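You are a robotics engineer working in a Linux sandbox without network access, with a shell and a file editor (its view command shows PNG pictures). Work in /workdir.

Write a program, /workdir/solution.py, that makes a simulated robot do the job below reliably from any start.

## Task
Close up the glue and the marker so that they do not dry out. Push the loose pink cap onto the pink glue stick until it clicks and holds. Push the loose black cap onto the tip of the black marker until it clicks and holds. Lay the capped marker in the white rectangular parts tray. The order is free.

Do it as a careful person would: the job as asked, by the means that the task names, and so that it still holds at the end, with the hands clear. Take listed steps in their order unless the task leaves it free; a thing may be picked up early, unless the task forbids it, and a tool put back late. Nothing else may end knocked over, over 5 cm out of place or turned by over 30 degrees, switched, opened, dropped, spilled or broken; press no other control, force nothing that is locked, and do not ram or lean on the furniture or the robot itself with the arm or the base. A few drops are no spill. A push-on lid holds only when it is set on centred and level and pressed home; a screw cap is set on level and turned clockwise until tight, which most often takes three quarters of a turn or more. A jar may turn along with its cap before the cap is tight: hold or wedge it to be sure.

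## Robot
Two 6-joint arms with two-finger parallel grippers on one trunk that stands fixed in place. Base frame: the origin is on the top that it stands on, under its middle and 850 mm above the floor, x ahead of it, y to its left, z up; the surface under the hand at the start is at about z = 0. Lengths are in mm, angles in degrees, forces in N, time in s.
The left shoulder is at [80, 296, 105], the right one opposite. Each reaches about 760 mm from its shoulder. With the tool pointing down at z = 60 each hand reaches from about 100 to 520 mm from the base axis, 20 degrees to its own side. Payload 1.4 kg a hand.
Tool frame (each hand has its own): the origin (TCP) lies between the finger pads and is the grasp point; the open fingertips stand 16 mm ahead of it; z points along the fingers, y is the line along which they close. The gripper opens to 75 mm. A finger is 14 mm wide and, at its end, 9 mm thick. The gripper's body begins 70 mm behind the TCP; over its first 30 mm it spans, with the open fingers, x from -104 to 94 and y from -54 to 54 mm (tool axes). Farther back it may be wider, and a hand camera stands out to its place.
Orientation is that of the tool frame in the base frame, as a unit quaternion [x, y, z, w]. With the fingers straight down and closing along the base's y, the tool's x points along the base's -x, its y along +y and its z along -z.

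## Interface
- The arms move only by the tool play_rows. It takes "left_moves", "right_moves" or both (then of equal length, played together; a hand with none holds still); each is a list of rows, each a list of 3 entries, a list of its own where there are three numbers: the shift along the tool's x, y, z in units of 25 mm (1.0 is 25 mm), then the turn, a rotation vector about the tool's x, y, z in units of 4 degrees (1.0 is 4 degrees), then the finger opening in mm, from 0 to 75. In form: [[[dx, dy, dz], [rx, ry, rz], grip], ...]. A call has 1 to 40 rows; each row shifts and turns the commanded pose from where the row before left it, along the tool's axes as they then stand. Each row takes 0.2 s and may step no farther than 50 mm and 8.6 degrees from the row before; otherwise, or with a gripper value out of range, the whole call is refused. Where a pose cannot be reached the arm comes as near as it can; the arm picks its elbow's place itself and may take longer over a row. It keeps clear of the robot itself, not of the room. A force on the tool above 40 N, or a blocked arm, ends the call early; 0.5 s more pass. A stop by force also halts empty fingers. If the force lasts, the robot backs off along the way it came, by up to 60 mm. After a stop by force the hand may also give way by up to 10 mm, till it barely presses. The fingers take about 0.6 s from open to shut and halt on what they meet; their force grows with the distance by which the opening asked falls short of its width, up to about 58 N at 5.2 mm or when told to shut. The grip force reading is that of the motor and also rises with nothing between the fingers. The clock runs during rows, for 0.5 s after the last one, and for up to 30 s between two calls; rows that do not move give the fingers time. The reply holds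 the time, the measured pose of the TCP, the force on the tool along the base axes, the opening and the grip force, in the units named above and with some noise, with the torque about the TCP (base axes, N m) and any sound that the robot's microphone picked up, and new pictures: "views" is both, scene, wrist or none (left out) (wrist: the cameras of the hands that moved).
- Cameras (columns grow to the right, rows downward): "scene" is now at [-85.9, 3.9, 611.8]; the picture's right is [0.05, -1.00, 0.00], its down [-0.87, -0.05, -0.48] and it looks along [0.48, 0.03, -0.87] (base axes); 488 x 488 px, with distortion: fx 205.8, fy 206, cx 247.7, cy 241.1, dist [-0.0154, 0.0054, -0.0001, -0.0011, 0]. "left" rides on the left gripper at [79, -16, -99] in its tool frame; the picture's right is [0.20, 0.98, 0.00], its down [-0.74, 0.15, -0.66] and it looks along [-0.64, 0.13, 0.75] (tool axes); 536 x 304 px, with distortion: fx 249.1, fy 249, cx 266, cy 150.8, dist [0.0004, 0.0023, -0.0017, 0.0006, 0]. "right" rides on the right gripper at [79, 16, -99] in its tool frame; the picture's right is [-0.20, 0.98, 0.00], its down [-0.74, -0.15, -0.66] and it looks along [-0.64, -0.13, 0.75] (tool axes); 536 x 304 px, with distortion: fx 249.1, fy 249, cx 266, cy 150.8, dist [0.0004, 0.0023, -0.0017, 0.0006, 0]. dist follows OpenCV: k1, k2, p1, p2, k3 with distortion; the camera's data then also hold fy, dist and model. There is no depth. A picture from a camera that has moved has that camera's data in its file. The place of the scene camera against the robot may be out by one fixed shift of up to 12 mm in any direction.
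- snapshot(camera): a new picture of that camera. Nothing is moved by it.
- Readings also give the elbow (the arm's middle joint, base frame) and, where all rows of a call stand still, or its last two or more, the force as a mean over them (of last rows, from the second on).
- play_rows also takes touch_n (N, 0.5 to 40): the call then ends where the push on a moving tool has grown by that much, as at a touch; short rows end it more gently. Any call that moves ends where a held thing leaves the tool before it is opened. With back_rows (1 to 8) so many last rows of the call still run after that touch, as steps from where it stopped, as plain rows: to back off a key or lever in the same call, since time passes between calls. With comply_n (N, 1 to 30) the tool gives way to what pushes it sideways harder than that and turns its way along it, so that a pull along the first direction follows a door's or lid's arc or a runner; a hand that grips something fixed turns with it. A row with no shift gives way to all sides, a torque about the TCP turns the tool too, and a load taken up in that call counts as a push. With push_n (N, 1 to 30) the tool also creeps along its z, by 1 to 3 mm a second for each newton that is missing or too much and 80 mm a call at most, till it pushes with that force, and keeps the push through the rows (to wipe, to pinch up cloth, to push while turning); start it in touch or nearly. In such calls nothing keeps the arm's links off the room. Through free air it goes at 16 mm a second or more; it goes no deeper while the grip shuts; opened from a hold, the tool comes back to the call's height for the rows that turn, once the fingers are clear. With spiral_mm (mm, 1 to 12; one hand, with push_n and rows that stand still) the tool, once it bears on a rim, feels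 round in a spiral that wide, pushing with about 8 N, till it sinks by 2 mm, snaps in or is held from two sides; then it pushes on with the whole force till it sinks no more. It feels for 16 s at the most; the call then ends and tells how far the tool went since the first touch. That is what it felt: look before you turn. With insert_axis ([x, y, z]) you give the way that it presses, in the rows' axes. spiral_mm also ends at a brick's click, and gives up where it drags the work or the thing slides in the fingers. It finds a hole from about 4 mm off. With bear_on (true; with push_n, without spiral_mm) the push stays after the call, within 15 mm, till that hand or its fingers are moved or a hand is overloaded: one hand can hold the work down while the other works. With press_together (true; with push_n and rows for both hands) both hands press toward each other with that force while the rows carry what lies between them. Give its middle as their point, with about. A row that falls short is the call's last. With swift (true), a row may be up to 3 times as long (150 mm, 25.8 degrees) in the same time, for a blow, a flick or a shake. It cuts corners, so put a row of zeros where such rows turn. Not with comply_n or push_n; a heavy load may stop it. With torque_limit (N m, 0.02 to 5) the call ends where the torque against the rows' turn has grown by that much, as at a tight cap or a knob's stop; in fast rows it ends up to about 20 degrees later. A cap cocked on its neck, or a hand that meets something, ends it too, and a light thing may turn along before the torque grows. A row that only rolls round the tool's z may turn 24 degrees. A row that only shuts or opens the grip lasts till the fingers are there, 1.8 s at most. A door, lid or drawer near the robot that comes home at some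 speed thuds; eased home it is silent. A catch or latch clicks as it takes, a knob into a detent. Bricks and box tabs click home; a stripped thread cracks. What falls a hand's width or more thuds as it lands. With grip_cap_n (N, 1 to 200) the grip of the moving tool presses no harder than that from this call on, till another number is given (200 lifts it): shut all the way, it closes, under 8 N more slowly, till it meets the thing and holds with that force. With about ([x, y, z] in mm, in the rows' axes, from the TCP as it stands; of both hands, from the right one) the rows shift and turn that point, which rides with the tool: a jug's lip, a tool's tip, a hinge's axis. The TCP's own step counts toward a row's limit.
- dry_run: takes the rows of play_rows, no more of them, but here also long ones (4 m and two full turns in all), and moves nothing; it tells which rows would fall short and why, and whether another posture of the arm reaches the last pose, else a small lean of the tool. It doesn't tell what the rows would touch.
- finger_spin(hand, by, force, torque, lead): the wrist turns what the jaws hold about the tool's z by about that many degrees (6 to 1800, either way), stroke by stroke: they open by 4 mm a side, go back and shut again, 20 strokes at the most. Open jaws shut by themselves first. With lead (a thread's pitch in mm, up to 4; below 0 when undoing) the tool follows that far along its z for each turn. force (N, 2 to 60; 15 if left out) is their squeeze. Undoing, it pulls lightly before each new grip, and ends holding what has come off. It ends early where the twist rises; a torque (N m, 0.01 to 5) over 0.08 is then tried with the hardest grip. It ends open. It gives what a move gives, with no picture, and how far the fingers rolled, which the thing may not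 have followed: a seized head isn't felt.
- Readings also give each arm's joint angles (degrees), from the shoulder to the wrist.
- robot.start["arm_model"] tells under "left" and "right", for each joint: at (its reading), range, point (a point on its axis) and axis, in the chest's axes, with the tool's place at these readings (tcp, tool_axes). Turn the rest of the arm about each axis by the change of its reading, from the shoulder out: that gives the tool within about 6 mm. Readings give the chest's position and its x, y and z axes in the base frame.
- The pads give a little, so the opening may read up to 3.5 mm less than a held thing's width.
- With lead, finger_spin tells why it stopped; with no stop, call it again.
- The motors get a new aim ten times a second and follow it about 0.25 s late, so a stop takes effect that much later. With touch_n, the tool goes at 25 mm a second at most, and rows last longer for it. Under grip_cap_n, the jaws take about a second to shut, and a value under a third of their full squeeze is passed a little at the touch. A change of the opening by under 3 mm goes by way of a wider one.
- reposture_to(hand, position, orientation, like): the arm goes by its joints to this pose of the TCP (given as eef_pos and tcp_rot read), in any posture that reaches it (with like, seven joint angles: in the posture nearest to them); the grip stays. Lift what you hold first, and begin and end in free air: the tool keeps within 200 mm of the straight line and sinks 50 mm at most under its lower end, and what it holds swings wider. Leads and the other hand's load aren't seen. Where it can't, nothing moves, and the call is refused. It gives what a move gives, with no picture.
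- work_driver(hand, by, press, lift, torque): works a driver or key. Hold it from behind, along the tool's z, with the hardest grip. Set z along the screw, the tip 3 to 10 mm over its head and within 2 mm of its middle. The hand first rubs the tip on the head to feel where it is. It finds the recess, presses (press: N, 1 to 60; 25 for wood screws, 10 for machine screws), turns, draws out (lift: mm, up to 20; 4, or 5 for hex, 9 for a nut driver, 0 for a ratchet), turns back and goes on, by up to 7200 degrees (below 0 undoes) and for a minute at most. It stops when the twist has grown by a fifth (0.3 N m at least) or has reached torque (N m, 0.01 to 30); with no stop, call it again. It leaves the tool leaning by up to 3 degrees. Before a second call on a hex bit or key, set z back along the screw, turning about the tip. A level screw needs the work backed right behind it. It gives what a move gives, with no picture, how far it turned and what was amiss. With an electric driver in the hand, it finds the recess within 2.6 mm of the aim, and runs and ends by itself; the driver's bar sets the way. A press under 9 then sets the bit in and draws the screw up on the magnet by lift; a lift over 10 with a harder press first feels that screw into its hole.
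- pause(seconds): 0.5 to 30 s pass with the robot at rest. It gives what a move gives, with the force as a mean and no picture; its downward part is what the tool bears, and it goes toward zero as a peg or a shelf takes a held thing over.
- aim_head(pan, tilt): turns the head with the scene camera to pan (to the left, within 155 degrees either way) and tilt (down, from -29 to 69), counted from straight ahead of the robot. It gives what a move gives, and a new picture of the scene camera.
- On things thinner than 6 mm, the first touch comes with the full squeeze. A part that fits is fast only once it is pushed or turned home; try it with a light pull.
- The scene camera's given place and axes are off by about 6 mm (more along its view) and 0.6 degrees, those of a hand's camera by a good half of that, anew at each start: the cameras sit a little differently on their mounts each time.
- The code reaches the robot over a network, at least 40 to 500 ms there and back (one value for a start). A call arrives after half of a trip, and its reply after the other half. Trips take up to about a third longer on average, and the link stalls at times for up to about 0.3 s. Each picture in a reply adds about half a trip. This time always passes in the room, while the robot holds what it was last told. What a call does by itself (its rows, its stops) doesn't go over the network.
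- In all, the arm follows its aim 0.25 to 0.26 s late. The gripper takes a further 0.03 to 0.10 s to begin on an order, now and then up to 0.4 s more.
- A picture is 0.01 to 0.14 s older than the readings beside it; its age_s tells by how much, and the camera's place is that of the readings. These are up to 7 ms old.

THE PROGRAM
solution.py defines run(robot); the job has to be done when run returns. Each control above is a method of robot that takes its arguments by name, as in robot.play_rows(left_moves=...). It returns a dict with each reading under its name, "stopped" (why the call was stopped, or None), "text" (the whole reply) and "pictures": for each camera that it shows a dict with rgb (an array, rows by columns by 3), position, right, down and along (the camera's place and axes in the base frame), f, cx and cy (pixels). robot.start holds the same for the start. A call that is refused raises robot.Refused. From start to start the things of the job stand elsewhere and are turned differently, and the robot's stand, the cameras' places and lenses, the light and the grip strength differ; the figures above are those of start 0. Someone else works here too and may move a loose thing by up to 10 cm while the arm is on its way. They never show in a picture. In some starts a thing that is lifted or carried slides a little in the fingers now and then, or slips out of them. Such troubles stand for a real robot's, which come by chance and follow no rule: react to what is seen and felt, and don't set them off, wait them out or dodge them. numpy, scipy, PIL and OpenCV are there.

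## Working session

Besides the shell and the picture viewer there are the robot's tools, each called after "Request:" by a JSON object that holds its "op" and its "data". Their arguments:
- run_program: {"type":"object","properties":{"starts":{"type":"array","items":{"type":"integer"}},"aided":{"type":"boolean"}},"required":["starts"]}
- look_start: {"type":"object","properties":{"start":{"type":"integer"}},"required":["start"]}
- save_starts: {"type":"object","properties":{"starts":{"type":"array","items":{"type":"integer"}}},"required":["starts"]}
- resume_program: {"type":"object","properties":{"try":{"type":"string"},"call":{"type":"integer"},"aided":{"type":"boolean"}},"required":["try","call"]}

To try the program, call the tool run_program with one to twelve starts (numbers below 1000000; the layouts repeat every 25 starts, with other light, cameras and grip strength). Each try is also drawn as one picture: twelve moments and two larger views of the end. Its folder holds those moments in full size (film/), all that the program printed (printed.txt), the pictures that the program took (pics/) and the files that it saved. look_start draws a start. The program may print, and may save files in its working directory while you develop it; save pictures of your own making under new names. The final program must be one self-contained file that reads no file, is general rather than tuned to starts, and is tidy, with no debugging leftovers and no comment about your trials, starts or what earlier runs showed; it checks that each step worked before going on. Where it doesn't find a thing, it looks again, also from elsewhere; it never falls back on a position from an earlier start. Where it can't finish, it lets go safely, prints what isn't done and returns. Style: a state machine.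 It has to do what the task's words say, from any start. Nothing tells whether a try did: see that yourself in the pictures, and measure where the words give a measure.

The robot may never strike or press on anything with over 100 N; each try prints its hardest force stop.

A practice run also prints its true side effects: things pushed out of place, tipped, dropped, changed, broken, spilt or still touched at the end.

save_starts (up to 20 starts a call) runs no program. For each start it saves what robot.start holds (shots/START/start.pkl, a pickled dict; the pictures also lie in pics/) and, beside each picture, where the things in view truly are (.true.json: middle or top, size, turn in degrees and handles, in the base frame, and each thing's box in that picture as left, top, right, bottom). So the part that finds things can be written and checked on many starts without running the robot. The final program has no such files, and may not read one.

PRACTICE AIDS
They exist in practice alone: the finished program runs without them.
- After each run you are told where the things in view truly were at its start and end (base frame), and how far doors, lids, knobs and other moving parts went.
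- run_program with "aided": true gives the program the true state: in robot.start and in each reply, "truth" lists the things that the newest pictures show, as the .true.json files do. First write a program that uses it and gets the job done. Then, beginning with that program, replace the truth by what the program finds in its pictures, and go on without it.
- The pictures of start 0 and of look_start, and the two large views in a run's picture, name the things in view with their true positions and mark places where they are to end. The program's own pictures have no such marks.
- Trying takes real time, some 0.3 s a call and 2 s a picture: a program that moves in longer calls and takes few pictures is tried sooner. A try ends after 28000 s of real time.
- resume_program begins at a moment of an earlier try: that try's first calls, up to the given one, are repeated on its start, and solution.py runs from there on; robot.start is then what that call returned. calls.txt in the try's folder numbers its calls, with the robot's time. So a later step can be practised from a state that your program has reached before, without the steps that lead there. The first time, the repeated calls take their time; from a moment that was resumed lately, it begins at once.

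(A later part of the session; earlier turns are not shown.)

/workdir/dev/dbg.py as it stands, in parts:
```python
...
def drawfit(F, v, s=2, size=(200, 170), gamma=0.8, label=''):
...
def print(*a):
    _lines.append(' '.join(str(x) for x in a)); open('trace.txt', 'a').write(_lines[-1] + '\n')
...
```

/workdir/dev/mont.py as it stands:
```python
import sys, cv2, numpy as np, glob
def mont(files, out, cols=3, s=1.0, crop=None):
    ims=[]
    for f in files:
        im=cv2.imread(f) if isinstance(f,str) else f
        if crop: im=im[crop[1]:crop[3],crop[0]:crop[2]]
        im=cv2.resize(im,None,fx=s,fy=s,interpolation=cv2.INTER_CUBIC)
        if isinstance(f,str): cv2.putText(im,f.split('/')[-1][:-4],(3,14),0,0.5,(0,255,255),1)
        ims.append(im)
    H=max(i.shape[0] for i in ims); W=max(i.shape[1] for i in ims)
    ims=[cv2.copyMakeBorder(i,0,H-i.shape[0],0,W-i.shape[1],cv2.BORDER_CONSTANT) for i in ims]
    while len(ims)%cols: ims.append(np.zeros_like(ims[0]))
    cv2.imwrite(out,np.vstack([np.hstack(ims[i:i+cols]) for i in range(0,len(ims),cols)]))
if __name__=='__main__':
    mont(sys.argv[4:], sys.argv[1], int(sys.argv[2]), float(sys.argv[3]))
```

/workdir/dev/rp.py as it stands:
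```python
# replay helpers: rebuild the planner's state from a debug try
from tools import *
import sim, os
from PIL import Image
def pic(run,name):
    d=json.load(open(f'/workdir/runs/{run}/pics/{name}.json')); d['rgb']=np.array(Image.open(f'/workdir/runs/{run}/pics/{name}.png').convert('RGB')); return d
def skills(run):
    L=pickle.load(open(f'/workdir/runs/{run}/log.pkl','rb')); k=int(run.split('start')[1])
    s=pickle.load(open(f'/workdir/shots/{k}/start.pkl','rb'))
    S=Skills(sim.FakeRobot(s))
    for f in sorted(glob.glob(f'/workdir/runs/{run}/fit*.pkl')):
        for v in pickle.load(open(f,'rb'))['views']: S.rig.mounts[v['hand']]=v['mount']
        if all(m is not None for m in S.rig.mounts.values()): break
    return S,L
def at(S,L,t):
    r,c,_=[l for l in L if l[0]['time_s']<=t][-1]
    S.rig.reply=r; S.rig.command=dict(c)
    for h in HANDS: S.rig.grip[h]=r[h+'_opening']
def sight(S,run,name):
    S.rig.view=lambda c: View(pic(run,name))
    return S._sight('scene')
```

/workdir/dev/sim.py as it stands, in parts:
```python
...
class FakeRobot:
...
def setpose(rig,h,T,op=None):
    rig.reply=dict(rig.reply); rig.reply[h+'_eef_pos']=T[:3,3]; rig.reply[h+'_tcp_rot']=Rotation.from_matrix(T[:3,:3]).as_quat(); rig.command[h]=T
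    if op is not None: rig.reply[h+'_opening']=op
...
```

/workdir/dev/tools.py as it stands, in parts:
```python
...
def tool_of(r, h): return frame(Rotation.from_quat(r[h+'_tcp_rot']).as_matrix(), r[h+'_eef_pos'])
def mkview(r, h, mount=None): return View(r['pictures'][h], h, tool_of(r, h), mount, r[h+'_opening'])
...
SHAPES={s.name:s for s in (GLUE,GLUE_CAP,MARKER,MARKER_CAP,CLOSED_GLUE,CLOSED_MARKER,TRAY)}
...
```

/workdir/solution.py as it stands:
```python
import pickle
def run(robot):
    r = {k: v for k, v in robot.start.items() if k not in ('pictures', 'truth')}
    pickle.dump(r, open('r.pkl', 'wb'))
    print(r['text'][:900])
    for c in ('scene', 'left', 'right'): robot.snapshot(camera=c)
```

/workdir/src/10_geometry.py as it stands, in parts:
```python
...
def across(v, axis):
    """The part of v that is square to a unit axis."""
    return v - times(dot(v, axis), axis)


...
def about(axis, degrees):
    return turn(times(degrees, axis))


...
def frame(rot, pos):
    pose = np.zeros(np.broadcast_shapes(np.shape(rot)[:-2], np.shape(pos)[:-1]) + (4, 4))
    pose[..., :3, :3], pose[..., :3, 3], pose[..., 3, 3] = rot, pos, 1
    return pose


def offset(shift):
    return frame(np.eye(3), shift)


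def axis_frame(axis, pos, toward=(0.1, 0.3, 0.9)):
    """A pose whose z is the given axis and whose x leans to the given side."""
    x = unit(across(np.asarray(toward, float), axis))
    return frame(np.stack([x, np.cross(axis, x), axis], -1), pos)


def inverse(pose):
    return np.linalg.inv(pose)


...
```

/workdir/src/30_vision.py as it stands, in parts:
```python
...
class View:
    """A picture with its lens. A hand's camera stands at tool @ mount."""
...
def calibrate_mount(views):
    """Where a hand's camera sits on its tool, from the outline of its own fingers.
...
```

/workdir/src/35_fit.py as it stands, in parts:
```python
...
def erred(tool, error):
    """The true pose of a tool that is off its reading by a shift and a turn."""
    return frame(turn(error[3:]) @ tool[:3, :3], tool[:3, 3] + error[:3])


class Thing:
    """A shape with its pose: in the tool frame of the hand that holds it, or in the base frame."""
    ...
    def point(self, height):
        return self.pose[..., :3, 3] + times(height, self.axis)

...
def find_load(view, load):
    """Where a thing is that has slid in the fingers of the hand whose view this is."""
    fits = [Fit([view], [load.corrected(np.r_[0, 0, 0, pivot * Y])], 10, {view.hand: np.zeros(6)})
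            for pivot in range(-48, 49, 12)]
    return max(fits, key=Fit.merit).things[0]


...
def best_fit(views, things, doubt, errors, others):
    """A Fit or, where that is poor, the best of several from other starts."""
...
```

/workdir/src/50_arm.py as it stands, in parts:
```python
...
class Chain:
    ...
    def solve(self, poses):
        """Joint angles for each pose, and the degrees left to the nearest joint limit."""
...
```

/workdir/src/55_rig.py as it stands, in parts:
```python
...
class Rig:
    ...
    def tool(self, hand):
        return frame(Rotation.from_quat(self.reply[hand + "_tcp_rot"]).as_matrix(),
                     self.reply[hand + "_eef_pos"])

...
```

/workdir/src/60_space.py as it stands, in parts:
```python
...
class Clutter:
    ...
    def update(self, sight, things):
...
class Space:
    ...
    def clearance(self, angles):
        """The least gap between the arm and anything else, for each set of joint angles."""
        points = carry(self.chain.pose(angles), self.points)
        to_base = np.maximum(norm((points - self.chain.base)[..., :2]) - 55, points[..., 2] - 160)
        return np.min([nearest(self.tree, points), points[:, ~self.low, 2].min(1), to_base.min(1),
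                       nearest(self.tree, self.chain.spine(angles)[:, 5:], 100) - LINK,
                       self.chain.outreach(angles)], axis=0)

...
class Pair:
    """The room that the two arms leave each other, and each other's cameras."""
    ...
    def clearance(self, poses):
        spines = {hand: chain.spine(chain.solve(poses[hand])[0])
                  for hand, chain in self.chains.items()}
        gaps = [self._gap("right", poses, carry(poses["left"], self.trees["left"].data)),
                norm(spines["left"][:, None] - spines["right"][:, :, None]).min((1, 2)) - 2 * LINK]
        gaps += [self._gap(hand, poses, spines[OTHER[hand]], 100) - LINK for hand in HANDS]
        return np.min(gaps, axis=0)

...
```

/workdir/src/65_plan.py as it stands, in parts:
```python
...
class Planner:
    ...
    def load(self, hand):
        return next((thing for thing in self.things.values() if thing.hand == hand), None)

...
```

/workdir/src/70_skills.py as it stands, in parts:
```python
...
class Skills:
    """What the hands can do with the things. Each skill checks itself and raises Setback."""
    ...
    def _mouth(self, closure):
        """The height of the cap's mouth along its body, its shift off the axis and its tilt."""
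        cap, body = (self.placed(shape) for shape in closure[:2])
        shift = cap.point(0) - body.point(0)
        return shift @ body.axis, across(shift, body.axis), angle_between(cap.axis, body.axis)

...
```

Request:
{"op": "resume_program", "data": {"try": "041_start1014", "call": 120, "aided": true}}

```text
start 1014: the program ran to its end; ended at 228 s after 3 calls; force stops 1, the hardest at 40 N; side effects: marker is still touched; picture: runs/042_start1014/film.png
truly, at the start (base frame, mm): glue stick middle [217.0, -98.0, 44.0], turned 171.0 degrees; marker middle [290.0, 79.0, 8.0], turned 0.0 degrees; piece tray top [570.0, 72.0, 6.0], turned -49.0 degrees; coffee spoon middle [445.0, 293.0, 93.0], turned -111.0 degrees; lid stopper middle [438.0, 348.0, 132.0], turned to 0.0 degrees (shut 0.0, open 80.0); cup lid middle [457.0, 340.0, 120.0], turned -100.0 degrees; cup middle [452.0, 332.0, 76.0], turned -100.0 degrees; stepped puzzle piece middle [411.0, -212.0, 3.0], turned -174.0 degrees; lid stopper middle [555.0, 329.0, 132.0], turned to 0.0 degrees (shut 0.0, open 80.0); cup lid middle [451.0, 444.0, 120.0], turned 141.0 degrees; cup middle [446.0, 452.0, 76.0], turned 141.0 degrees; cup lid middle [570.0, 343.0, 120.0], turned -54.0 degrees; lid stopper middle [460.0, 463.0, 132.0], turned to 0.0 degrees (shut 0.0, open 80.0); suction tool middle [525.0, -408.0, 60.0], turned -152.0 degrees; coffee spoon middle [416.0, 477.0, 93.0], turned 128.0 degrees; cup pallet middle [510.0, 394.0, 26.0], turned -90.0 degrees
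truly, at the end (base frame, mm): glue stick middle [217.0, -98.0, 44.0], turned 171.0 degrees; marker middle [307.0, 69.0, 75.0], turned 132.0 degrees; piece tray top [570.0, 72.0, 6.0], turned -49.0 degrees; marker cap middle [262.0, 60.0, 99.0], turned -39.0 degrees; L-shaped puzzle piece middle [399.0, -114.0, 3.0], turned -172.0 degrees; glue cap middle [270.0, -190.0, 19.0], turned -90.0 degrees; coffee spoon middle [445.0, 293.0, 93.0], turned -111.0 degrees; puzzle tile middle [435.0, -159.0, 3.0], turned -84.0 degrees; puzzle tray middle [570.0, 72.0, 8.0], turned -49.0 degrees; cup middle [452.0, 332.0, 76.0], turned -100.0 degrees; cup lid middle [457.0, 340.0, 120.0], turned -100.0 degrees; lid stopper middle [438.0, 348.0, 132.0], turned to 0.0 degrees (shut 0.0, open 80.0); puzzle bar middle [579.0, -88.0, 3.0], turned -178.0 degrees; lid stopper middle [555.0, 329.0, 132.0], turned to 0.0 degrees (shut 0.0, open 80.0); coffee spoon middle [596.0, 302.0, 93.0], turned -67.0 degrees; cup middle [573.0, 334.0, 76.0], turned -54.0 degrees
truly, parts that move: lid stopper turns from 0 (shut) to 80 (open) degrees: 0 at the start, 0 to 0 on the way, 0 at the end; lid stopper turns from 0 (shut) to 80 (open) degrees: 0 at the start, 0 to 0 on the way, 0 at the end; lid stopper turns from 0 (shut) to 80 (open) degrees: 0 at the start, 0 to 0 on the way, 0 at the end; lid stopper turns from 0 (shut) to 80 (open) degrees: 0 at the start, 0 to 0 on the way, 0 at the end
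time_s: 227.4
left_eef_pos: [292.1, 69.4, 100.0]
left_tcp_rot: [-0.112, 0.985, -0.057, -0.115]
left_wrist_force: [0.3, 0.8, -0.6]
left_moment: [-0.03, 0.04, 0.04]
left_opening: 14.3
left_grasp_force: 51.8
left_joint angles: [32.7, 23.4, 0.0, 85.8, 77.1, 76.6, 44.8]
left_elbow: [165.4, 234.5, 346.5]
right_eef_pos: [254.6, -19.8, 194.9]
right_tcp_rot: [0.81, -0.458, 0.134, -0.341]
right_wrist_force: [0.4, 1.2, 3.1]
right_moment: [-0.02, 0.02, 0.06]
right_opening: 34.5
right_grasp_force: 0.0
right_joint angles: [71.4, -12.8, 0.0, 112.8, 41.7, 111.5, -57.1]
right_elbow: [45.3, -337.2, 362.3]
right joints allow a turn about the tool's z of: [180.0, -60.0]
chest position: [0.1, 0.1, 105.0]
chest axes: [[1.0, 0.0, 0.0], [0.0, 1.0, 0.0], [0.0, 0.0, 1.0]]
head pan, tilt: [-2.6, 56.7]
stops so far: 1, the hardest at 40 N
stopped in row 10 (right hand): the force on the tool passed its limit at 40
```

```bash
cd /workdir; cp bak/solution_041.py solution.py; ls runs/042_start1014/pics | tail -8; python - <<'E'
import cv2, numpy as np, glob
d='/workdir/runs/042_start1014/pics/'
l=sorted(glob.glob(d+'*_left.png'))[-1]; r=sorted(glob.glob(d+'*_right.png'))[-1]; s=sorted(glob.glob(d+'*_scene.png'))[-1]
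p='/workdir/runs/041_start1014/pics/'
a=np.vstack([np.hstack([cv2.imread(p+'136_left.png'),cv2.imread(p+'137_right.png')]),np.hstack([cv2.imread(l),cv2.imread(r)])])
sc=cv2.resize(cv2.imread(s)[100:360,60:400],(1072,820),interpolation=cv2.INTER_CUBIC)
o=np.vstack([a,sc[150:750]])
cv2.imwrite('/tmp/a.png',(255*(o/255.)**0.7).astype(np.uint8))
E
cat dev/tools.py | head -40; sed -n 1,60p dev/sim.py
```

```text
142_scene.json
142_scene.png
143_left.json
143_left.png
144_right.json
144_right.png
import sys, glob, pickle, json, time
sys.path.insert(0, '/workdir/dev')
from mont import mont
src = ''.join(open(f).read() for f in sorted(glob.glob('/workdir/src/*.py')))
exec(compile(src, 'sol', 'exec'))
np.set_printoptions(precision=2, suppress=True, linewidth=170)
def tool_of(r, h): return frame(Rotation.from_quat(r[h+'_tcp_rot']).as_matrix(), r[h+'_eef_pos'])
def mkview(r, h, mount=None): return View(r['pictures'][h], h, tool_of(r, h), mount, r[h+'_opening'])
def truth(r, name):
    for th in r.get('truth', []):
        if th['name'] == name: return th
def drawfit(F, v, s=3, size=None, gamma=0.8):
    view = F.views[v]; allp = []
    for (vv, t), (points, edges, normals, w) in F.found.items():
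        if vv != v or not len(points): continue
        px = view.project(carry(F.placed[t].pose, points), F._eye(F.tools, v))
        good = (np.abs(((px-edges)*normals).sum(1)) < 1.1) & (w > .2)
        allp += list(zip(px, good))
    P = np.array([a[0] for a in allp]) if allp else np.array([[268, 152.]])
    c = (P.min(0)+P.max(0))/2 if size != (536,304) else np.array([268,152.])
    wh = np.array(size if size else np.ptp(P, axis=0)+30).astype(int)
    o = np.round(c-wh/2).astype(int)
    im = cv2.copyMakeBorder((255*(view.rgb[..., ::-1]/255)**gamma).astype(np.uint8), 300, 300, 300, 300, 0)[o[1]+300:o[1]+300+wh[1], o[0]+300:o[0]+300+wh[0]]
    im = cv2.resize(im, None, fx=s, fy=s, interpolation=cv2.INTER_CUBIC)
    for p, g in allp:
        cv2.circle(im, tuple(int(round(a)) for a in (p-o+.5)*s-.5), 1, (0, 255, 0) if g else (255, 0, 0), -1)
    return im
SHAPES={s.name:s for s in (GLUE,GLUE_CAP,MARKER,MARKER_CAP,CLOSED_GLUE,CLOSED_MARKER,TRAY)}
def loadfit(f):
    d=pickle.load(open(f,'rb'))
    mk=lambda l:[Thing(SHAPES[n],p,h) for n,p,h in l]
    d['views']=[View(v,v['hand'],v['tool'],v['mount'],v['opening']) for v in d['views']]
    for k in ('things','out','others'): d[k]=mk(d[k])
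    return d
def refit(d,**k): return Fit(d['views'],d['things'],k.get('doubt',d['doubt']),d['errors'],d['others'])
def zoom(view,centre,size,s=6,lo=None,hi=None):
    im=cv2.getRectSubPix(view.rgb,tuple(size),tuple(map(float,centre)))[...,::-1]
    lo=np.percentile(im,2) if lo is None else lo; hi=np.percentile(im,99.8) if hi is None else hi
    return cv2.resize(((im-lo)/(hi-lo)*255).clip(0,255).astype(np.uint8),None,fx=s,fy=s,interpolation=cv2.INTER_CUBIC)
from tools import *
class FakeRobot:
    def __init__(s,start): s.start=start
NAMES={GLUE:'glue stick',GLUE_CAP:'glue cap',MARKER:'marker',MARKER_CAP:'marker cap',TRAY:'puzzle tray'}
def setpose(rig,h,T,op=None):
    rig.reply=dict(rig.reply); rig.reply[h+'_eef_pos']=T[:3,3]; rig.reply[h+'_tcp_rot']=Rotation.from_matrix(T[:3,:3]).as_quat(); rig.command[h]=T
    if op is not None: rig.reply[h+'_opening']=op
def world(k):
    s=pickle.load(open(f'/workdir/shots/{k}/start.pkl','rb')); rig=Rig(FakeRobot(s))
    for h in HANDS: rig.mounts[h]=mkview(s,h).mount
    T={x['name']:x for x in json.load(open(f'/workdir/shots/{k}/pics/000_scene.true.json'))['things']}
    m=np.array(T['marker']['centre']); things={MARKER:lying(MARKER,m,90.)}
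    things[MARKER_CAP]=Thing(MARKER_CAP,offset((m+(30,62,0))*(1,1,0))); things[GLUE_CAP]=Thing(GLUE_CAP,offset((m+(-20,-269,0))*(1,1,0)))
    things[GLUE]=Thing(GLUE,offset(np.array(T['glue stick']['centre'])*(1,1,0)))
    P=Planner(rig,things,Clutter()); v=View(s['pictures']['scene'])
    arms=[P.arm(h,rig.tool(h)) for h in HANDS]
    hid=np.any([v.covered(a,LINK+15)|v.covered(b,14) for a,b in arms],axis=0)|v.covered(STAND,18)
    S=Sight(v,hid); things[TRAY]=S.find(TRAY)[0][1]; P.clutter.update(S,things.values())
    return rig,things,P,S,T
```

View /tmp/a.png

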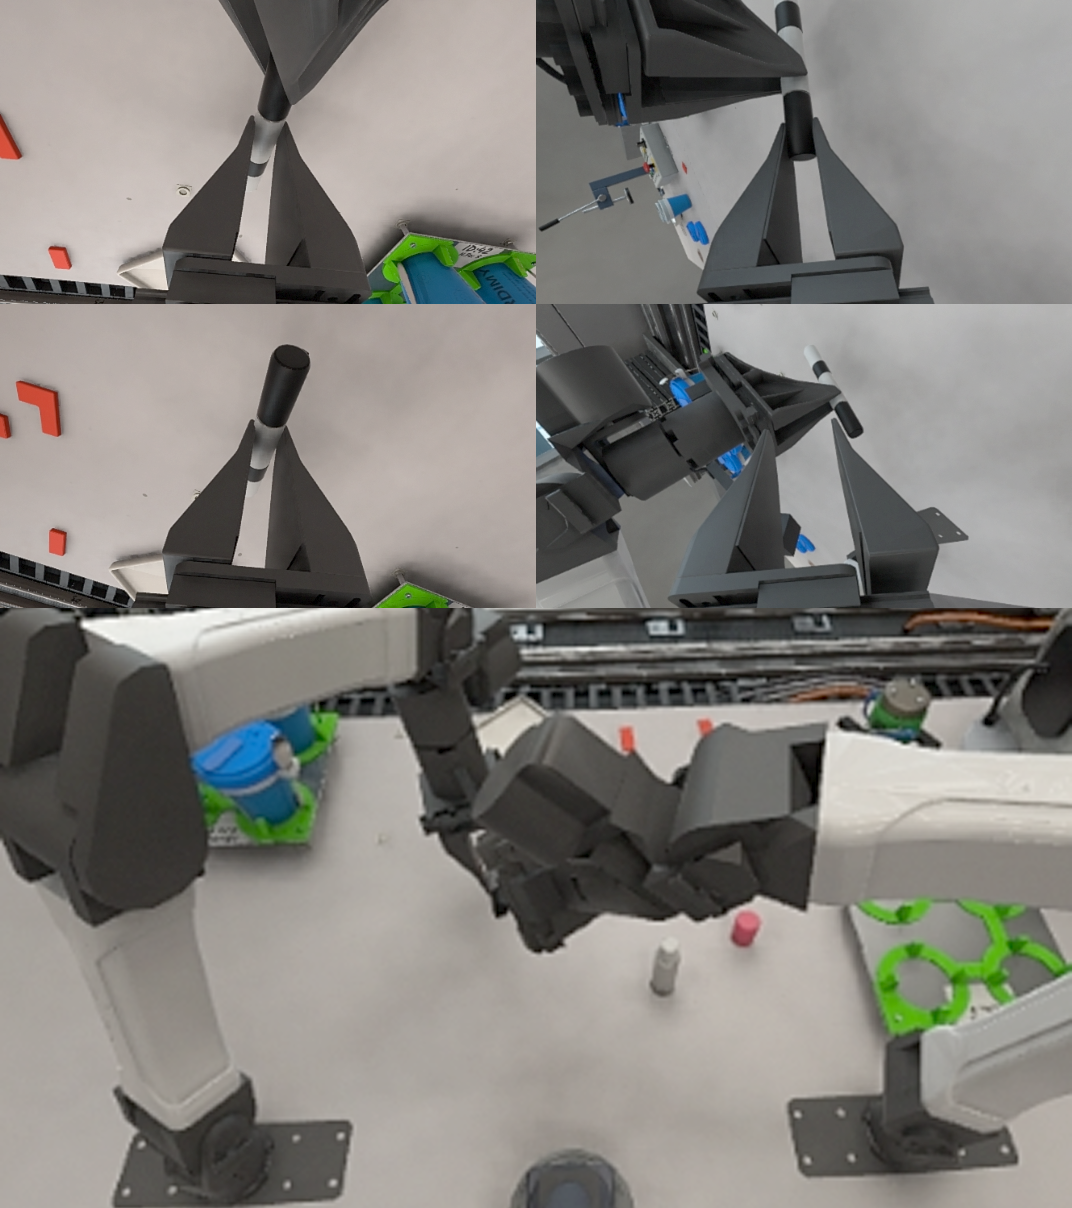

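```bash
cd /workdir/dev; cat > t72.py <<'E'
from rp import *
run='041_start1014'
s=pickle.load(open('/workdir/shots/14/start.pkl','rb'))
r=pickle.load(open('/workdir/runs/042_start1014/r.pkl','rb'))
S=Skills(sim.FakeRobot(s)); rig=S.rig
def campose(d): 
    u,_,vt=np.linalg.svd(np.column_stack([d[k] for k in ("right","down","along")])); return frame(u@vt,d['position'])
nom={h:inverse(tool_of(r,h))@campose(pic('042_start1014',n)) for h,n in (('left','143_left'),('right','144_right'))}
def view(run,n,h,op,mount=None):
    d=pic(run,n); return View(d,h,campose(d)@inverse(nom[h]),mount,op)
for h,a,b in (('left','002_left','005_left'),('right','003_right','006_right')):
    rig.mounts[h],sup=calibrate_mount([view(run,a,h,75),view(run,b,h,25)]); print(h,sup)
V={'left':view(run,'136_left','left',14.3,rig.mounts['left']),'right':view(run,'137_right','right',14.3,rig.mounts['right'])}
for h in HANDS: sim.setpose(rig,h,V[h].tool,14.3); print(h,V[h].tool[:3,3], rig.chains[h].solve(V[h].tool)[0])
def held(shape,sl,h):
    g=GRIPS[shape]; ax=g.sense*(about(Y,sl)@Z); return Thing(shape,axis_frame(ax,8*Z-g.station*ax,Y),h)
mk=find_load(V['left'],held(MARKER,103,'left')); bc=find_load(V['right'],held(MARKER_CAP,30,'right'))
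F=best_fit(list(V.values()),[bc,mk],45,rig.errors,[])
print(F.support,F.errors)
rig.errors.update(F.errors); S.things[MARKER_CAP],S.things[MARKER]=F.things
print('mouth',S._mouth(MARKER_CLOSURE))
S.things.clear(); S.things[CLOSED_MARKER]=Thing(CLOSED_MARKER,F.things[1].pose,'left'); S.things[GLUE]=Thing(GLUE,offset((217,-98,0)));S.things[GLUE_CAP]=Thing(GLUE_CAP,offset((270,-190,0)))
rig.grip.update(left=0,right=37.4)
pair=Pair(rig,{'left':14.3,'right':37.4})
def gaps(T):
    return [round(float(pair.clearance({'left':a[None],'right':b[None]})[0]),1) for a,b in ((rig.tool('left'),T),(erred(rig.tool('left'),F.errors['left']),erred(T,F.errors['right'])))]
print('seated',gaps(rig.tool('right')))
sim.setpose(rig,'right',rig.tool('right')@BACK,37.4); print('back',gaps(rig.tool('right')))
pickle.dump((S,F.errors),open('/tmp/s1014.pkl','wb')) if 0 else 0
print('after stop',gaps(tool_of(r,'right')))
for k in range(4):
    route=S.planner.route('right',PARK['right'])
    print(len(route),[gaps(T) for T in route[:14]]); print([T[:3,3].round() for T in route[:12:2]])
E
python t72.py
```

```text
left 0.8445945945945946
right 0.918918918918919
left [293.37  96.26  88.82] [[33.92 23.39 86.74 78.   85.8  37.24]]
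right [250.84  85.49  91.83] [[ 79.64  10.17 121.37   7.53 118.89 -79.12]]
{('left', 1): np.float64(0.9), ('right', 0): np.float64(1.0), ('right', 1): np.float64(0.9710144927536232), ('left', 0): np.float64(0.8666666666666667)} {'left': array([ 0.67, -2.74, -3.23,  0.46, -0.27,  0.91]), 'right': array([-0.67,  2.74,  3.23, -0.39, -0.04, -0.77])}
mouth (np.float64(92.70295417069558), array([-0.09,  0.08, -0.16]), np.float64(0.5921162691295506))
seated [12.2, 7.8]
back [8.2, 6.8]
after stop [45.0, 41.2]
35 [[14.2, 4.5], [22.0, 13.8], [28.0, 18.7], [38.1, 29.8], [45.0, 44.1], [45.0, 45.0], [45.0, 45.0], [45.0, 45.0], [45.0, 45.0], [45.0, 45.0], [45.0, 45.0], [45.0, 45.0], [45.0, 45.0], [45.0, 45.0]]
[array([210.,  36., 141.]), array([215.,   4., 146.]), array([218., -29., 151.]), array([219., -61., 156.]), array([218., -92., 160.]), array([ 214., -122.,  164.])]
45 [[17.0, 15.8], [21.8, 19.8], [26.0, 22.6], [30.4, 25.8], [35.1, 29.7], [40.2, 34.3], [45.0, 39.6], [45.0, 45.0], [45.0, 45.0], [45.0, 45.0], [45.0, 45.0], [45.0, 45.0], [45.0, 45.0], [45.0, 45.0]]
[array([198.,  49., 135.]), array([188.,  38., 131.]), array([182.,  26., 130.]), array([179.,  12., 129.]), array([177.,  -3., 129.]), array([177., -19., 131.])]
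30 [[12.3, 6.7], [30.1, 25.4], [38.4, 34.9], [44.5, 41.2], [45.0, 45.0], [45.0, 45.0], [45.0, 45.0], [45.0, 45.0], [45.0, 45.0], [45.0, 45.0], [45.0, 45.0], [45.0, 45.0], [45.0, 45.0], [45.0, 45.0]]
[array([230.,  18., 154.]), array([258., -42., 174.]), array([ 274., -100.,  189.]), array([ 280., -153.,  200.]), array([ 277., -202.,  206.]), array([ 268., -244.,  209.])]
37 [[5.7, 1.0], [18.0, 10.4], [23.0, 20.0], [37.3, 37.6], [45.0, 45.0], [45.0, 45.0], [45.0, 45.0], [45.0, 45.0], [45.0, 45.0], [45.0, 45.0], [45.0, 45.0], [45.0, 45.0], [45.0, 45.0], [45.0, 45.0]]
[array([235.,  30., 156.]), array([270., -12., 179.]), array([294., -56., 198.]), array([ 308., -100.,  212.]), array([ 314., -141.,  223.]), array([ 314., -179.,  231.])]
```

```bash
cd /workdir; python - <<'E'
import cv2, numpy as np
a=cv2.imread('runs/041_start1015/film.png')[:600]; b=cv2.imread('runs/041_start1020/film.png')[:600]
f=lambda im: np.hstack([im[:,60+320*i:260+320*i] for i in range(4)])
cv2.imwrite('/tmp/a.png',np.hstack([f(a),f(b)]))
E
for k in 1015 1020; do ls runs/041_start$k/film | tr '\n' ' '; ls runs/041_start$k/pics | grep png | sed 's/.png//;s/_left/l/;s/_right/r/;s/_scene/S/' | tr '\n' ' '; echo; done
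```

```text
00_0s.png 01_32s.png 02_89s.png 03_123s.png 04_154s.png 05_252s.png 06_294s.png 07_411s.png 08_522s.png 09_602s.png 10_759s.png 11_800s.png 000l 000r 000S 002l 003r 005l 007r 009S 012l 015l 020l 026l 031r 033r 035r 039r 045r 050l 051r 055l 056r 060l 061r 065l 066r 071l 072r 080l 081r 090l 091r 096l 097r 103l 104r 111l 115l 126l 130r 133r 135r 142S 143S 147S 151S 152l 153r 158r 159r 164l 167l 172r 174r 177r 181r 186r 190l 191r 195l 196r 201l 202r 204l 205r 211l 212r 216l 217r 219l 220r 222l 223r 230l 231r 235l 236r 240l 241r 243l 244r 253l 254r 258l 259r 262l 263r 271l 272r 276l 277r 281l 282r 285l 286r 287l 288r 294l 295r 298S 299S 301S 304S 305l 306r 311l 312r 316l 317r 320l 321r 323l 324r 331l 332r 338l 339r 343l 344r 349S 350S 353S 356S 357l 358r 
00_0s.png 01_24s.png 02_47s.png 03_65s.png 04_100s.png 05_123s.png 06_146s.png 07_184s.png 08_220s.png 09_280s.png 10_341s.png 11_366s.png 000l 000r 000S 002l 003r 005l 006r 009S 012l 015l 019l 025l 029r 034r 039r 045r 050l 051r 056l 057r 062l 063r 068l 069r 077l 078r 090l 091r 094l 095r 097l 098r 100l 101r 104l 105r 109l 110r 115l 116r 122l 127l 132S 135l 141l 149l 153r 156r 160r 166r 171l 172r 177l 178r 181l 182r 184l 185r 192l 193r 200l 201r 204l 205r 211S 
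```

View /tmp/a.png

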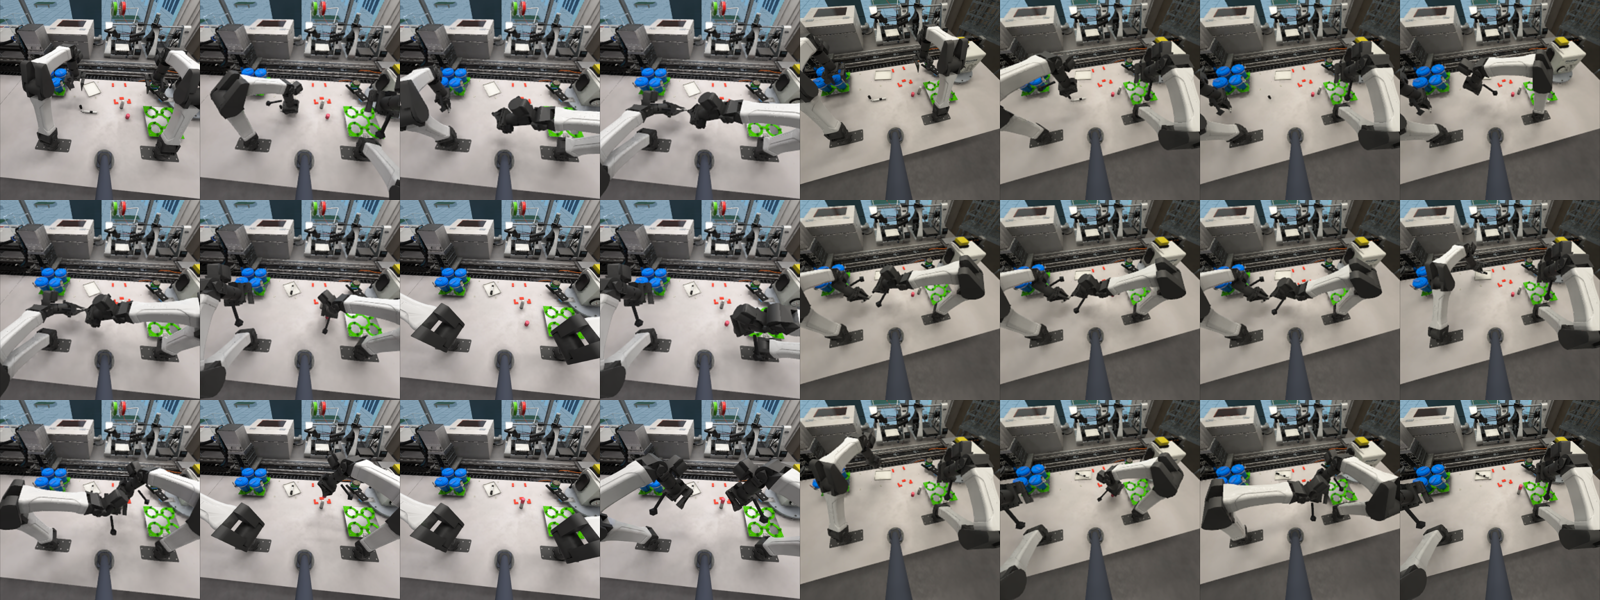

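```bash
cd /workdir/dev; cat > t73.py <<'E'
from rp import *
import sys
def campose(d): 
    u,_,vt=np.linalg.svd(np.column_stack([d[k] for k in ("right","down","along")])); return frame(u@vt,d['position'])
def nominal(k):
    s=pickle.load(open(f'/workdir/shots/{k}/start.pkl','rb')); return s,{h:mkview(s,h).mount for h in HANDS}
run=sys.argv[1]; k=int(run.split('start')[1]); place=eval(sys.argv[2]); ns=[int(a) for a in sys.argv[3:]]
s=pickle.load(open(f'/workdir/shots/{k%25}/start.pkl','rb'))
S=Skills(sim.FakeRobot(s)); rig=S.rig
nom={h:inverse(tool_of(s,h))@campose(s['pictures'][h]) for h in HANDS}
names=sorted(os.path.basename(f)[:-4] for f in glob.glob(f'/workdir/runs/{run}/pics/*.png'))
def view(n,h,op,mount=None):
    d=pic(run,n); return View(d,h,campose(d)@inverse(nom[h]),mount,op)
for h in HANDS:
    a,b=[n for n in names if n.endswith(h)][1:3]
    rig.mounts[h],sup=calibrate_mount([view(a,h,75),view(b,h,25)])
def held(shape,sl,h):
    g=GRIPS[shape]; ax=g.sense*(about(Y,sl)@Z); return Thing(shape,axis_frame(ax,8*Z-g.station*ax,Y),h)
things=None; tiles=[]
for n in ns:
    V={'left':view(f'{n:03d}_left','left',75,rig.mounts['left']),'right':view(f'{n+1:03d}_right','right',23.5,rig.mounts['right'])}
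    for h in HANDS: sim.setpose(rig,h,V[h].tool)
    first=things is None
    if first: things=[find_load(V['right'],held(GLUE_CAP,27,'right')),Thing(GLUE,offset(place))]
    else:
        pre=S._mouth(GLUE_CLOSURE)
    F=best_fit(list(V.values()),things,45 if first else 4,rig.errors,[]); things=F.things
    rig.errors.update(F.errors); S.things[GLUE_CAP],S.things[GLUE]=things
    m=S._mouth(GLUE_CLOSURE)
    print(n,'pre',None if first else (round(pre[0],1),pre[1].round(1)),'got',round(m[0],1),m[1].round(1),round(m[2],1),[round(float(x),2) for x in F.support.values()],F.errors['left'].round(1),F.errors['right'].round(1), V['left'].tool[:3,3].round(1))
    if m[0]<89: tiles.append(np.vstack([drawfit(F,v,3,(80,110)) for v in (0,1)]))
cv2.imwrite('/tmp/a.png',np.hstack(tiles[:6]))
E
python t73.py 041_start1015 '(348,-103,0)' 190 195 201 204 211 216 219 222 230 235 240 243 253 258 262 271 276 281 285 287 294
```

```text
190 pre None got 131.5 [-4.3  2.1  0. ] 0.3 [0.93, 0.9, 0.83, 1.0] [-2.3  6.1 -1.6  0.1 -0.5  0.4] [ 0.8 -2.5  1.4 -0.4 -0.   0.2] [245.  -63.7 138.5]
195 pre (np.float64(100.9), array([-0.5, -0.4,  0. ])) got 101.5 [-1.2 -1.1 -0. ] 1.3 [1.0, 0.92, 0.92, 1.0] [-0.5  4.9  1.7  0.5  1.   0.6] [ 0.  -3.3  2.  -0.7 -0.6 -0.2] [245.4 -63.7 137.6]
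201 pre (np.float64(95.3), array([-1.2,  1.1,  0. ])) got 94.9 [-0.9  0.9  0. ] 1.3 [1.0, 0.89, 0.92, 0.95] [1.  4.7 1.5 0.5 1.3 0.4] [ 0.1 -3.7  1.3 -0.1 -0.9  0. ] [245.4 -63.7 137.5]
204 pre (np.float64(92.3), array([-0.4, -0.7, -0. ])) got 92.1 [-1.2  0.8 -0. ] 1.9 [0.98, 0.94, 0.89, 0.95] [-0.6  4.5  1.1  0.3  0.9  0.8] [-0.5 -3.   1.3  0.1 -0.9 -0.4] [245.4 -63.7 137.5]
211 pre (np.float64(88.0), array([0.6, 1.3, 0. ])) got 88.6 [ 1.5 -0.7  0. ] 2.0 [1.0, 0.91, 0.83, 1.0] [-0.1  3.1  2.9  1.5  1.2  0.1] [ 0.6 -5.   1.8  1.1 -0.5  0.3] [245.4 -63.7 137.4]
216 pre (np.float64(92.8), array([ 0.1, -0. ,  0. ])) got 91.1 [2.3 1.3 0. ] 2.1 [1.0, 0.91, 0.91, 0.93] [ 1.3  7.5  1.8 -0.5  1.8 -0.1] [ 2.3 -4.4  0.5  0.2  0.4  1.1] [245.4 -63.7 137.4]
219 pre (np.float64(92.6), array([-0.3, -1.4,  0. ])) got 93.4 [-0.6  0.2 -0. ] 1.2 [1.0, 0.91, 0.89, 1.0] [ 3.   4.5  3.2 -0.2  2.9  0.8] [ 1.1 -2.5  1.1 -0.8  0.5 -0.1] [245.4 -63.7 137.4]
222 pre (np.float64(91.4), array([0.3, 0.8, 0. ])) got 91.5 [-0.2  0.7 -0. ] 1.3 [0.91, 0.9, 0.87, 0.9] [-1.1  5.1  1.7 -0.6  1.6  0.8] [ 0.7 -2.8  1.  -1.   0.4 -0.3] [245.4 -63.7 137.4]
230 pre (np.float64(87.1), array([2.2, 3.5, 0. ])) got 87.5 [-1.8 -1.5 -0. ] 5.1 [1.0, 0.91, 0.93, 0.97] [-6.1  1.1 -2.5  2.  -1.7  0.4] [-2.8 -8.   1.   2.4 -2.5 -0.7] [245.4 -63.7 137.4]
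235 pre (np.float64(92.0), array([0.4, 0.1, 0. ])) got 89.7 [ 3.   2.5 -0. ] 2.3 [1.0, 0.84, 0.86, 0.84] [-4.   5.5 -5.9 -0.6 -2.1  0.9] [ 0.8 -6.  -1.3  3.4 -2.4 -0.5] [245.4 -63.8 137.4]
240 pre (np.float64(93.5), array([ 0.2,  0. , -0. ])) got 93.3 [-0.5  0.7 -0. ] 1.3 [1.0, 0.84, 0.83, 0.93] [-2.6  6.8 -6.8 -0.8 -2.4  0.1] [ 1.1 -4.8 -1.7  3.  -2.2  0.6] [245.4 -63.8 137.4]
243 pre (np.float64(90.6), array([-0.2, -1.1,  0. ])) got 93.4 [-0.7 -0.8  0. ] 0.3 [1.0, 0.9, 0.88, 1.0] [2.1 4.5 1.5 0.3 1.3 0.3] [ 0.4 -3.7  1.7 -0.6 -0.6  0.2] [245.4 -63.8 137.4]
253 pre (np.float64(88.2), array([ 1.5,  2.4, -0. ])) got 89.0 [ 2.5  1.8 -0. ] 1.9 [1.0, 0.91, 0.91, 1.0] [-0.5  4.3  1.5  0.2  0.9  0.6] [ 1.3 -4.2  2.4 -0.6 -0.6 -0.1] [245.4 -63.9 137.5]
258 pre (np.float64(96.3), array([ 0.4, -1.1,  0. ])) got 95.4 [-0.4 -1.3  0. ] 3.7 [0.98, 0.9, 0.84, 0.9] [1.5 3.2 1.7 0.4 1.6 0.9] [-0.  -4.   1.5 -0.5 -0.9 -0.1] [245.5 -63.9 137.4]
262 pre (np.float64(92.1), array([ 0.4,  0.9, -0. ])) got 92.3 [ 0.1  0.8 -0. ] 1.1 [1.0, 0.93, 0.92, 1.0] [1.  4.3 1.3 0.3 1.3 0.4] [-0.4 -4.4  1.5  0.  -0.9 -0. ] [245.5 -63.8 137.3]
271 pre (np.float64(87.9), array([ 0.3, -0.3,  0. ])) got 88.5 [-1.7 -1.7  0. ] 3.2 [1.0, 0.89, 0.89, 0.95] [-2.8  2.2  0.8  2.  -0.1  0.2] [-1.6 -5.6  1.9  1.1 -1.6 -0.1] [245.4 -63.8 137.3]
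276 pre (np.float64(93.3), array([-0.2, -0. ,  0. ])) got 92.7 [ 2.   0.5 -0. ] 2.4 [1.0, 0.89, 0.88, 1.0] [1.8 3.7 1.6 0.5 1.5 1. ] [ 0.2 -4.3  1.7 -0.3 -0.9 -0.3] [245.4 -63.7 137.3]
281 pre (np.float64(94.1), array([-0.2, -0.2,  0. ])) got 94.3 [-1.1  1.1 -0. ] 0.4 [1.0, 0.9, 0.96, 0.97] [0.6 4.4 1.  0.3 1.1 0.8] [-0.6 -3.2  1.8 -0.4 -0.9 -0.3] [245.4 -63.7 137.3]
285 pre (np.float64(93.1), array([ 0.5,  0.1, -0. ])) got 92.6 [ 0.7 -0.3  0. ] 0.9 [1.0, 0.9, 0.92, 1.0] [1.  5.1 1.1 0.2 1.2 0.4] [-0.5 -3.9  1.2 -0.2 -1.   0.2] [245.4 -63.8 137.4]
287 pre (np.float64(92.6), array([ 0.7, -0.2,  0. ])) got 92.6 [ 0.6 -0.3  0. ] 0.9 [1.0, 0.92, 0.89, 0.97] [0.7 4.3 1.3 0.3 1.2 0.7] [-0.6 -4.   1.3 -0.2 -1.1 -0.1] [245.4 -63.8 137.4]
294 pre (np.float64(87.8), array([ 1.2,  2. , -0. ])) got 87.4 [ 1.9  1.1 -0. ] 2.1 [1.0, 0.85, 0.91, 0.92] [-3.9  4.9 -4.3 -0.2 -1.6  0.8] [ 0.6 -5.7  0.7  1.9 -1.7 -0.4] [245.4 -63.8 137.4]
```

View /tmp/a.png

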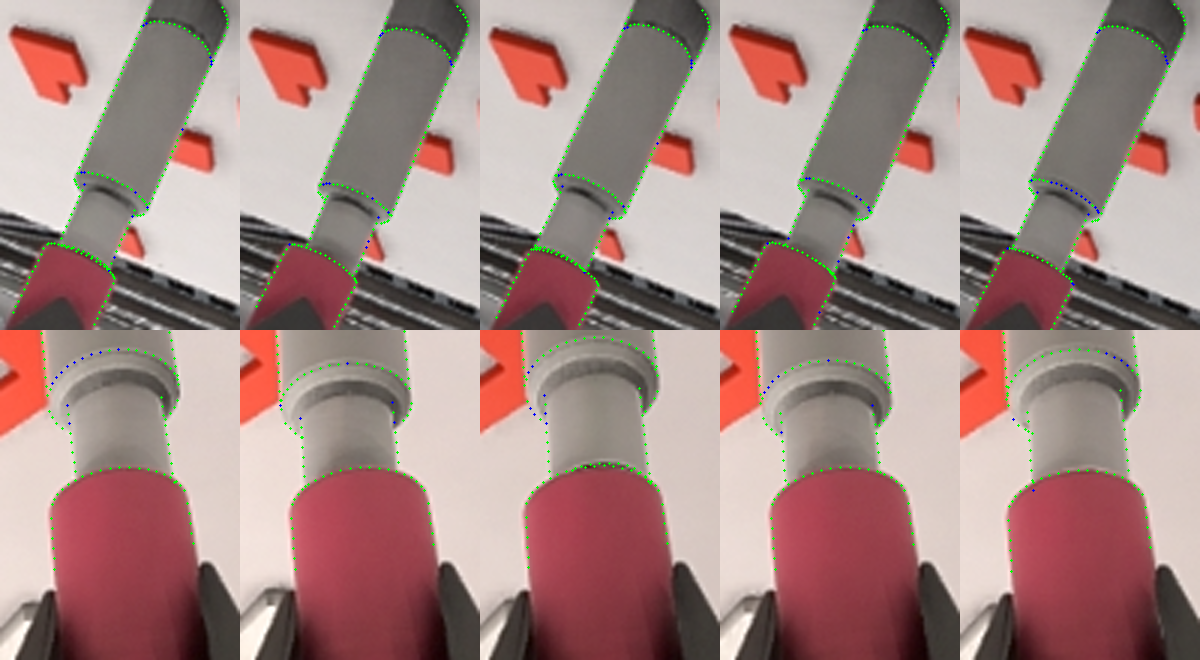

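```bash
cd /workdir/dev; cat > t74.py <<'E'
from rp import *
import re
def mouth(run,n):
    d=pickle.load(open(f'/workdir/runs/{run}/fit{n:03d}.pkl','rb'))
    tools={v['hand']:erred(v['tool'],d['out_errors'][v['hand']]) for v in d['views']}
    cap,body=[Thing(SHAPES[a],tools[h]@p if h else p) for a,p,h in d['out']]
    s=cap.point(0)-body.point(0); return s@body.axis, across(s,body.axis)
stat={'pink':[], 'blac':[]}
for f in sorted(glob.glob('/workdir/runs/03[3-9]_start*/trace.txt')):
    run=f.split('/')[3]; L=open(f).read().splitlines(); i=0
    while i<len(L):
        if L[i]=='SLIDE_ON':
            j=i+1; seq=[]; creeps=0; n=None; kind=None; up=True
            while j<len(L) and L[j].startswith(' '):
                l=L[j]
                if l.startswith('  fit'): n=int(l.split()[1]); kind=l.split("'")[1][:4]
                if l.startswith('  mouth'):
                    h=float(re.findall(r'-?[\d.]+',l)[0]); gate=87.6 if kind=='pink' else 108.2
                    if h>gate+2.2: up=True
                    elif up and L[j-2].startswith('  creep') or (up and creeps>2):
                        if creeps>2 or h<gate+1.5:
                            up=False; seq.append((h<gate-2.5, mouth(run,n)[1]))
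                    creeps=0
                if l.startswith('  creep'): creeps+=1
                j+=1
            if kind and seq:
                stat[kind].append([bool(a) for a,_ in seq])
                if kind=='pink' and len(seq)>1: print(run,[(int(a),o[:2].round(1).tolist()) for a,o in seq])
            i=j
        else: i+=1
for k,v in stat.items(): print(k,[ (sum(s[i] for s in v if len(s)>i), sum(len(s)>i for s in v)) for i in range(5)])
E
python t74.py
```

```text
036_start88 [(0, [-1.2, -0.4]), (0, [1.9, 0.3]), (1, [-0.4, -0.1])]
036_start95 [(0, [2.0, -0.3]), (0, [-1.6, -0.0]), (0, [1.2, 0.9]), (1, [-0.3, 0.2])]
036_start98 [(0, [1.6, 0.2]), (1, [1.2, 0.6])]
038_start102 [(0, [1.1, -1.2]), (0, [-0.9, -0.7]), (1, [0.4, 0.6])]
039_start108 [(0, [0.9, -0.5]), (1, [-0.7, -0.1])]
039_start109 [(0, [-1.2, 0.1]), (0, [1.2, 1.5]), (1, [-0.3, -0.5])]
039_start113 [(0, [0.4, 1.7]), (1, [-0.2, -1.9])]
039_start116 [(0, [0.6, 0.8]), (1, [-0.7, -0.2])]
039_start117 [(0, [1.7, 1.1]), (0, [-1.6, -2.1]), (0, [-0.8, -2.2]), (0, [-0.9, -2.4]), (0, [-0.4, 2.4])]
pink [(26, 37), (4, 9), (3, 5), (1, 2), (0, 1)]
blac [(14, 35), (3, 7), (1, 2), (0, 1), (0, 0)]
```

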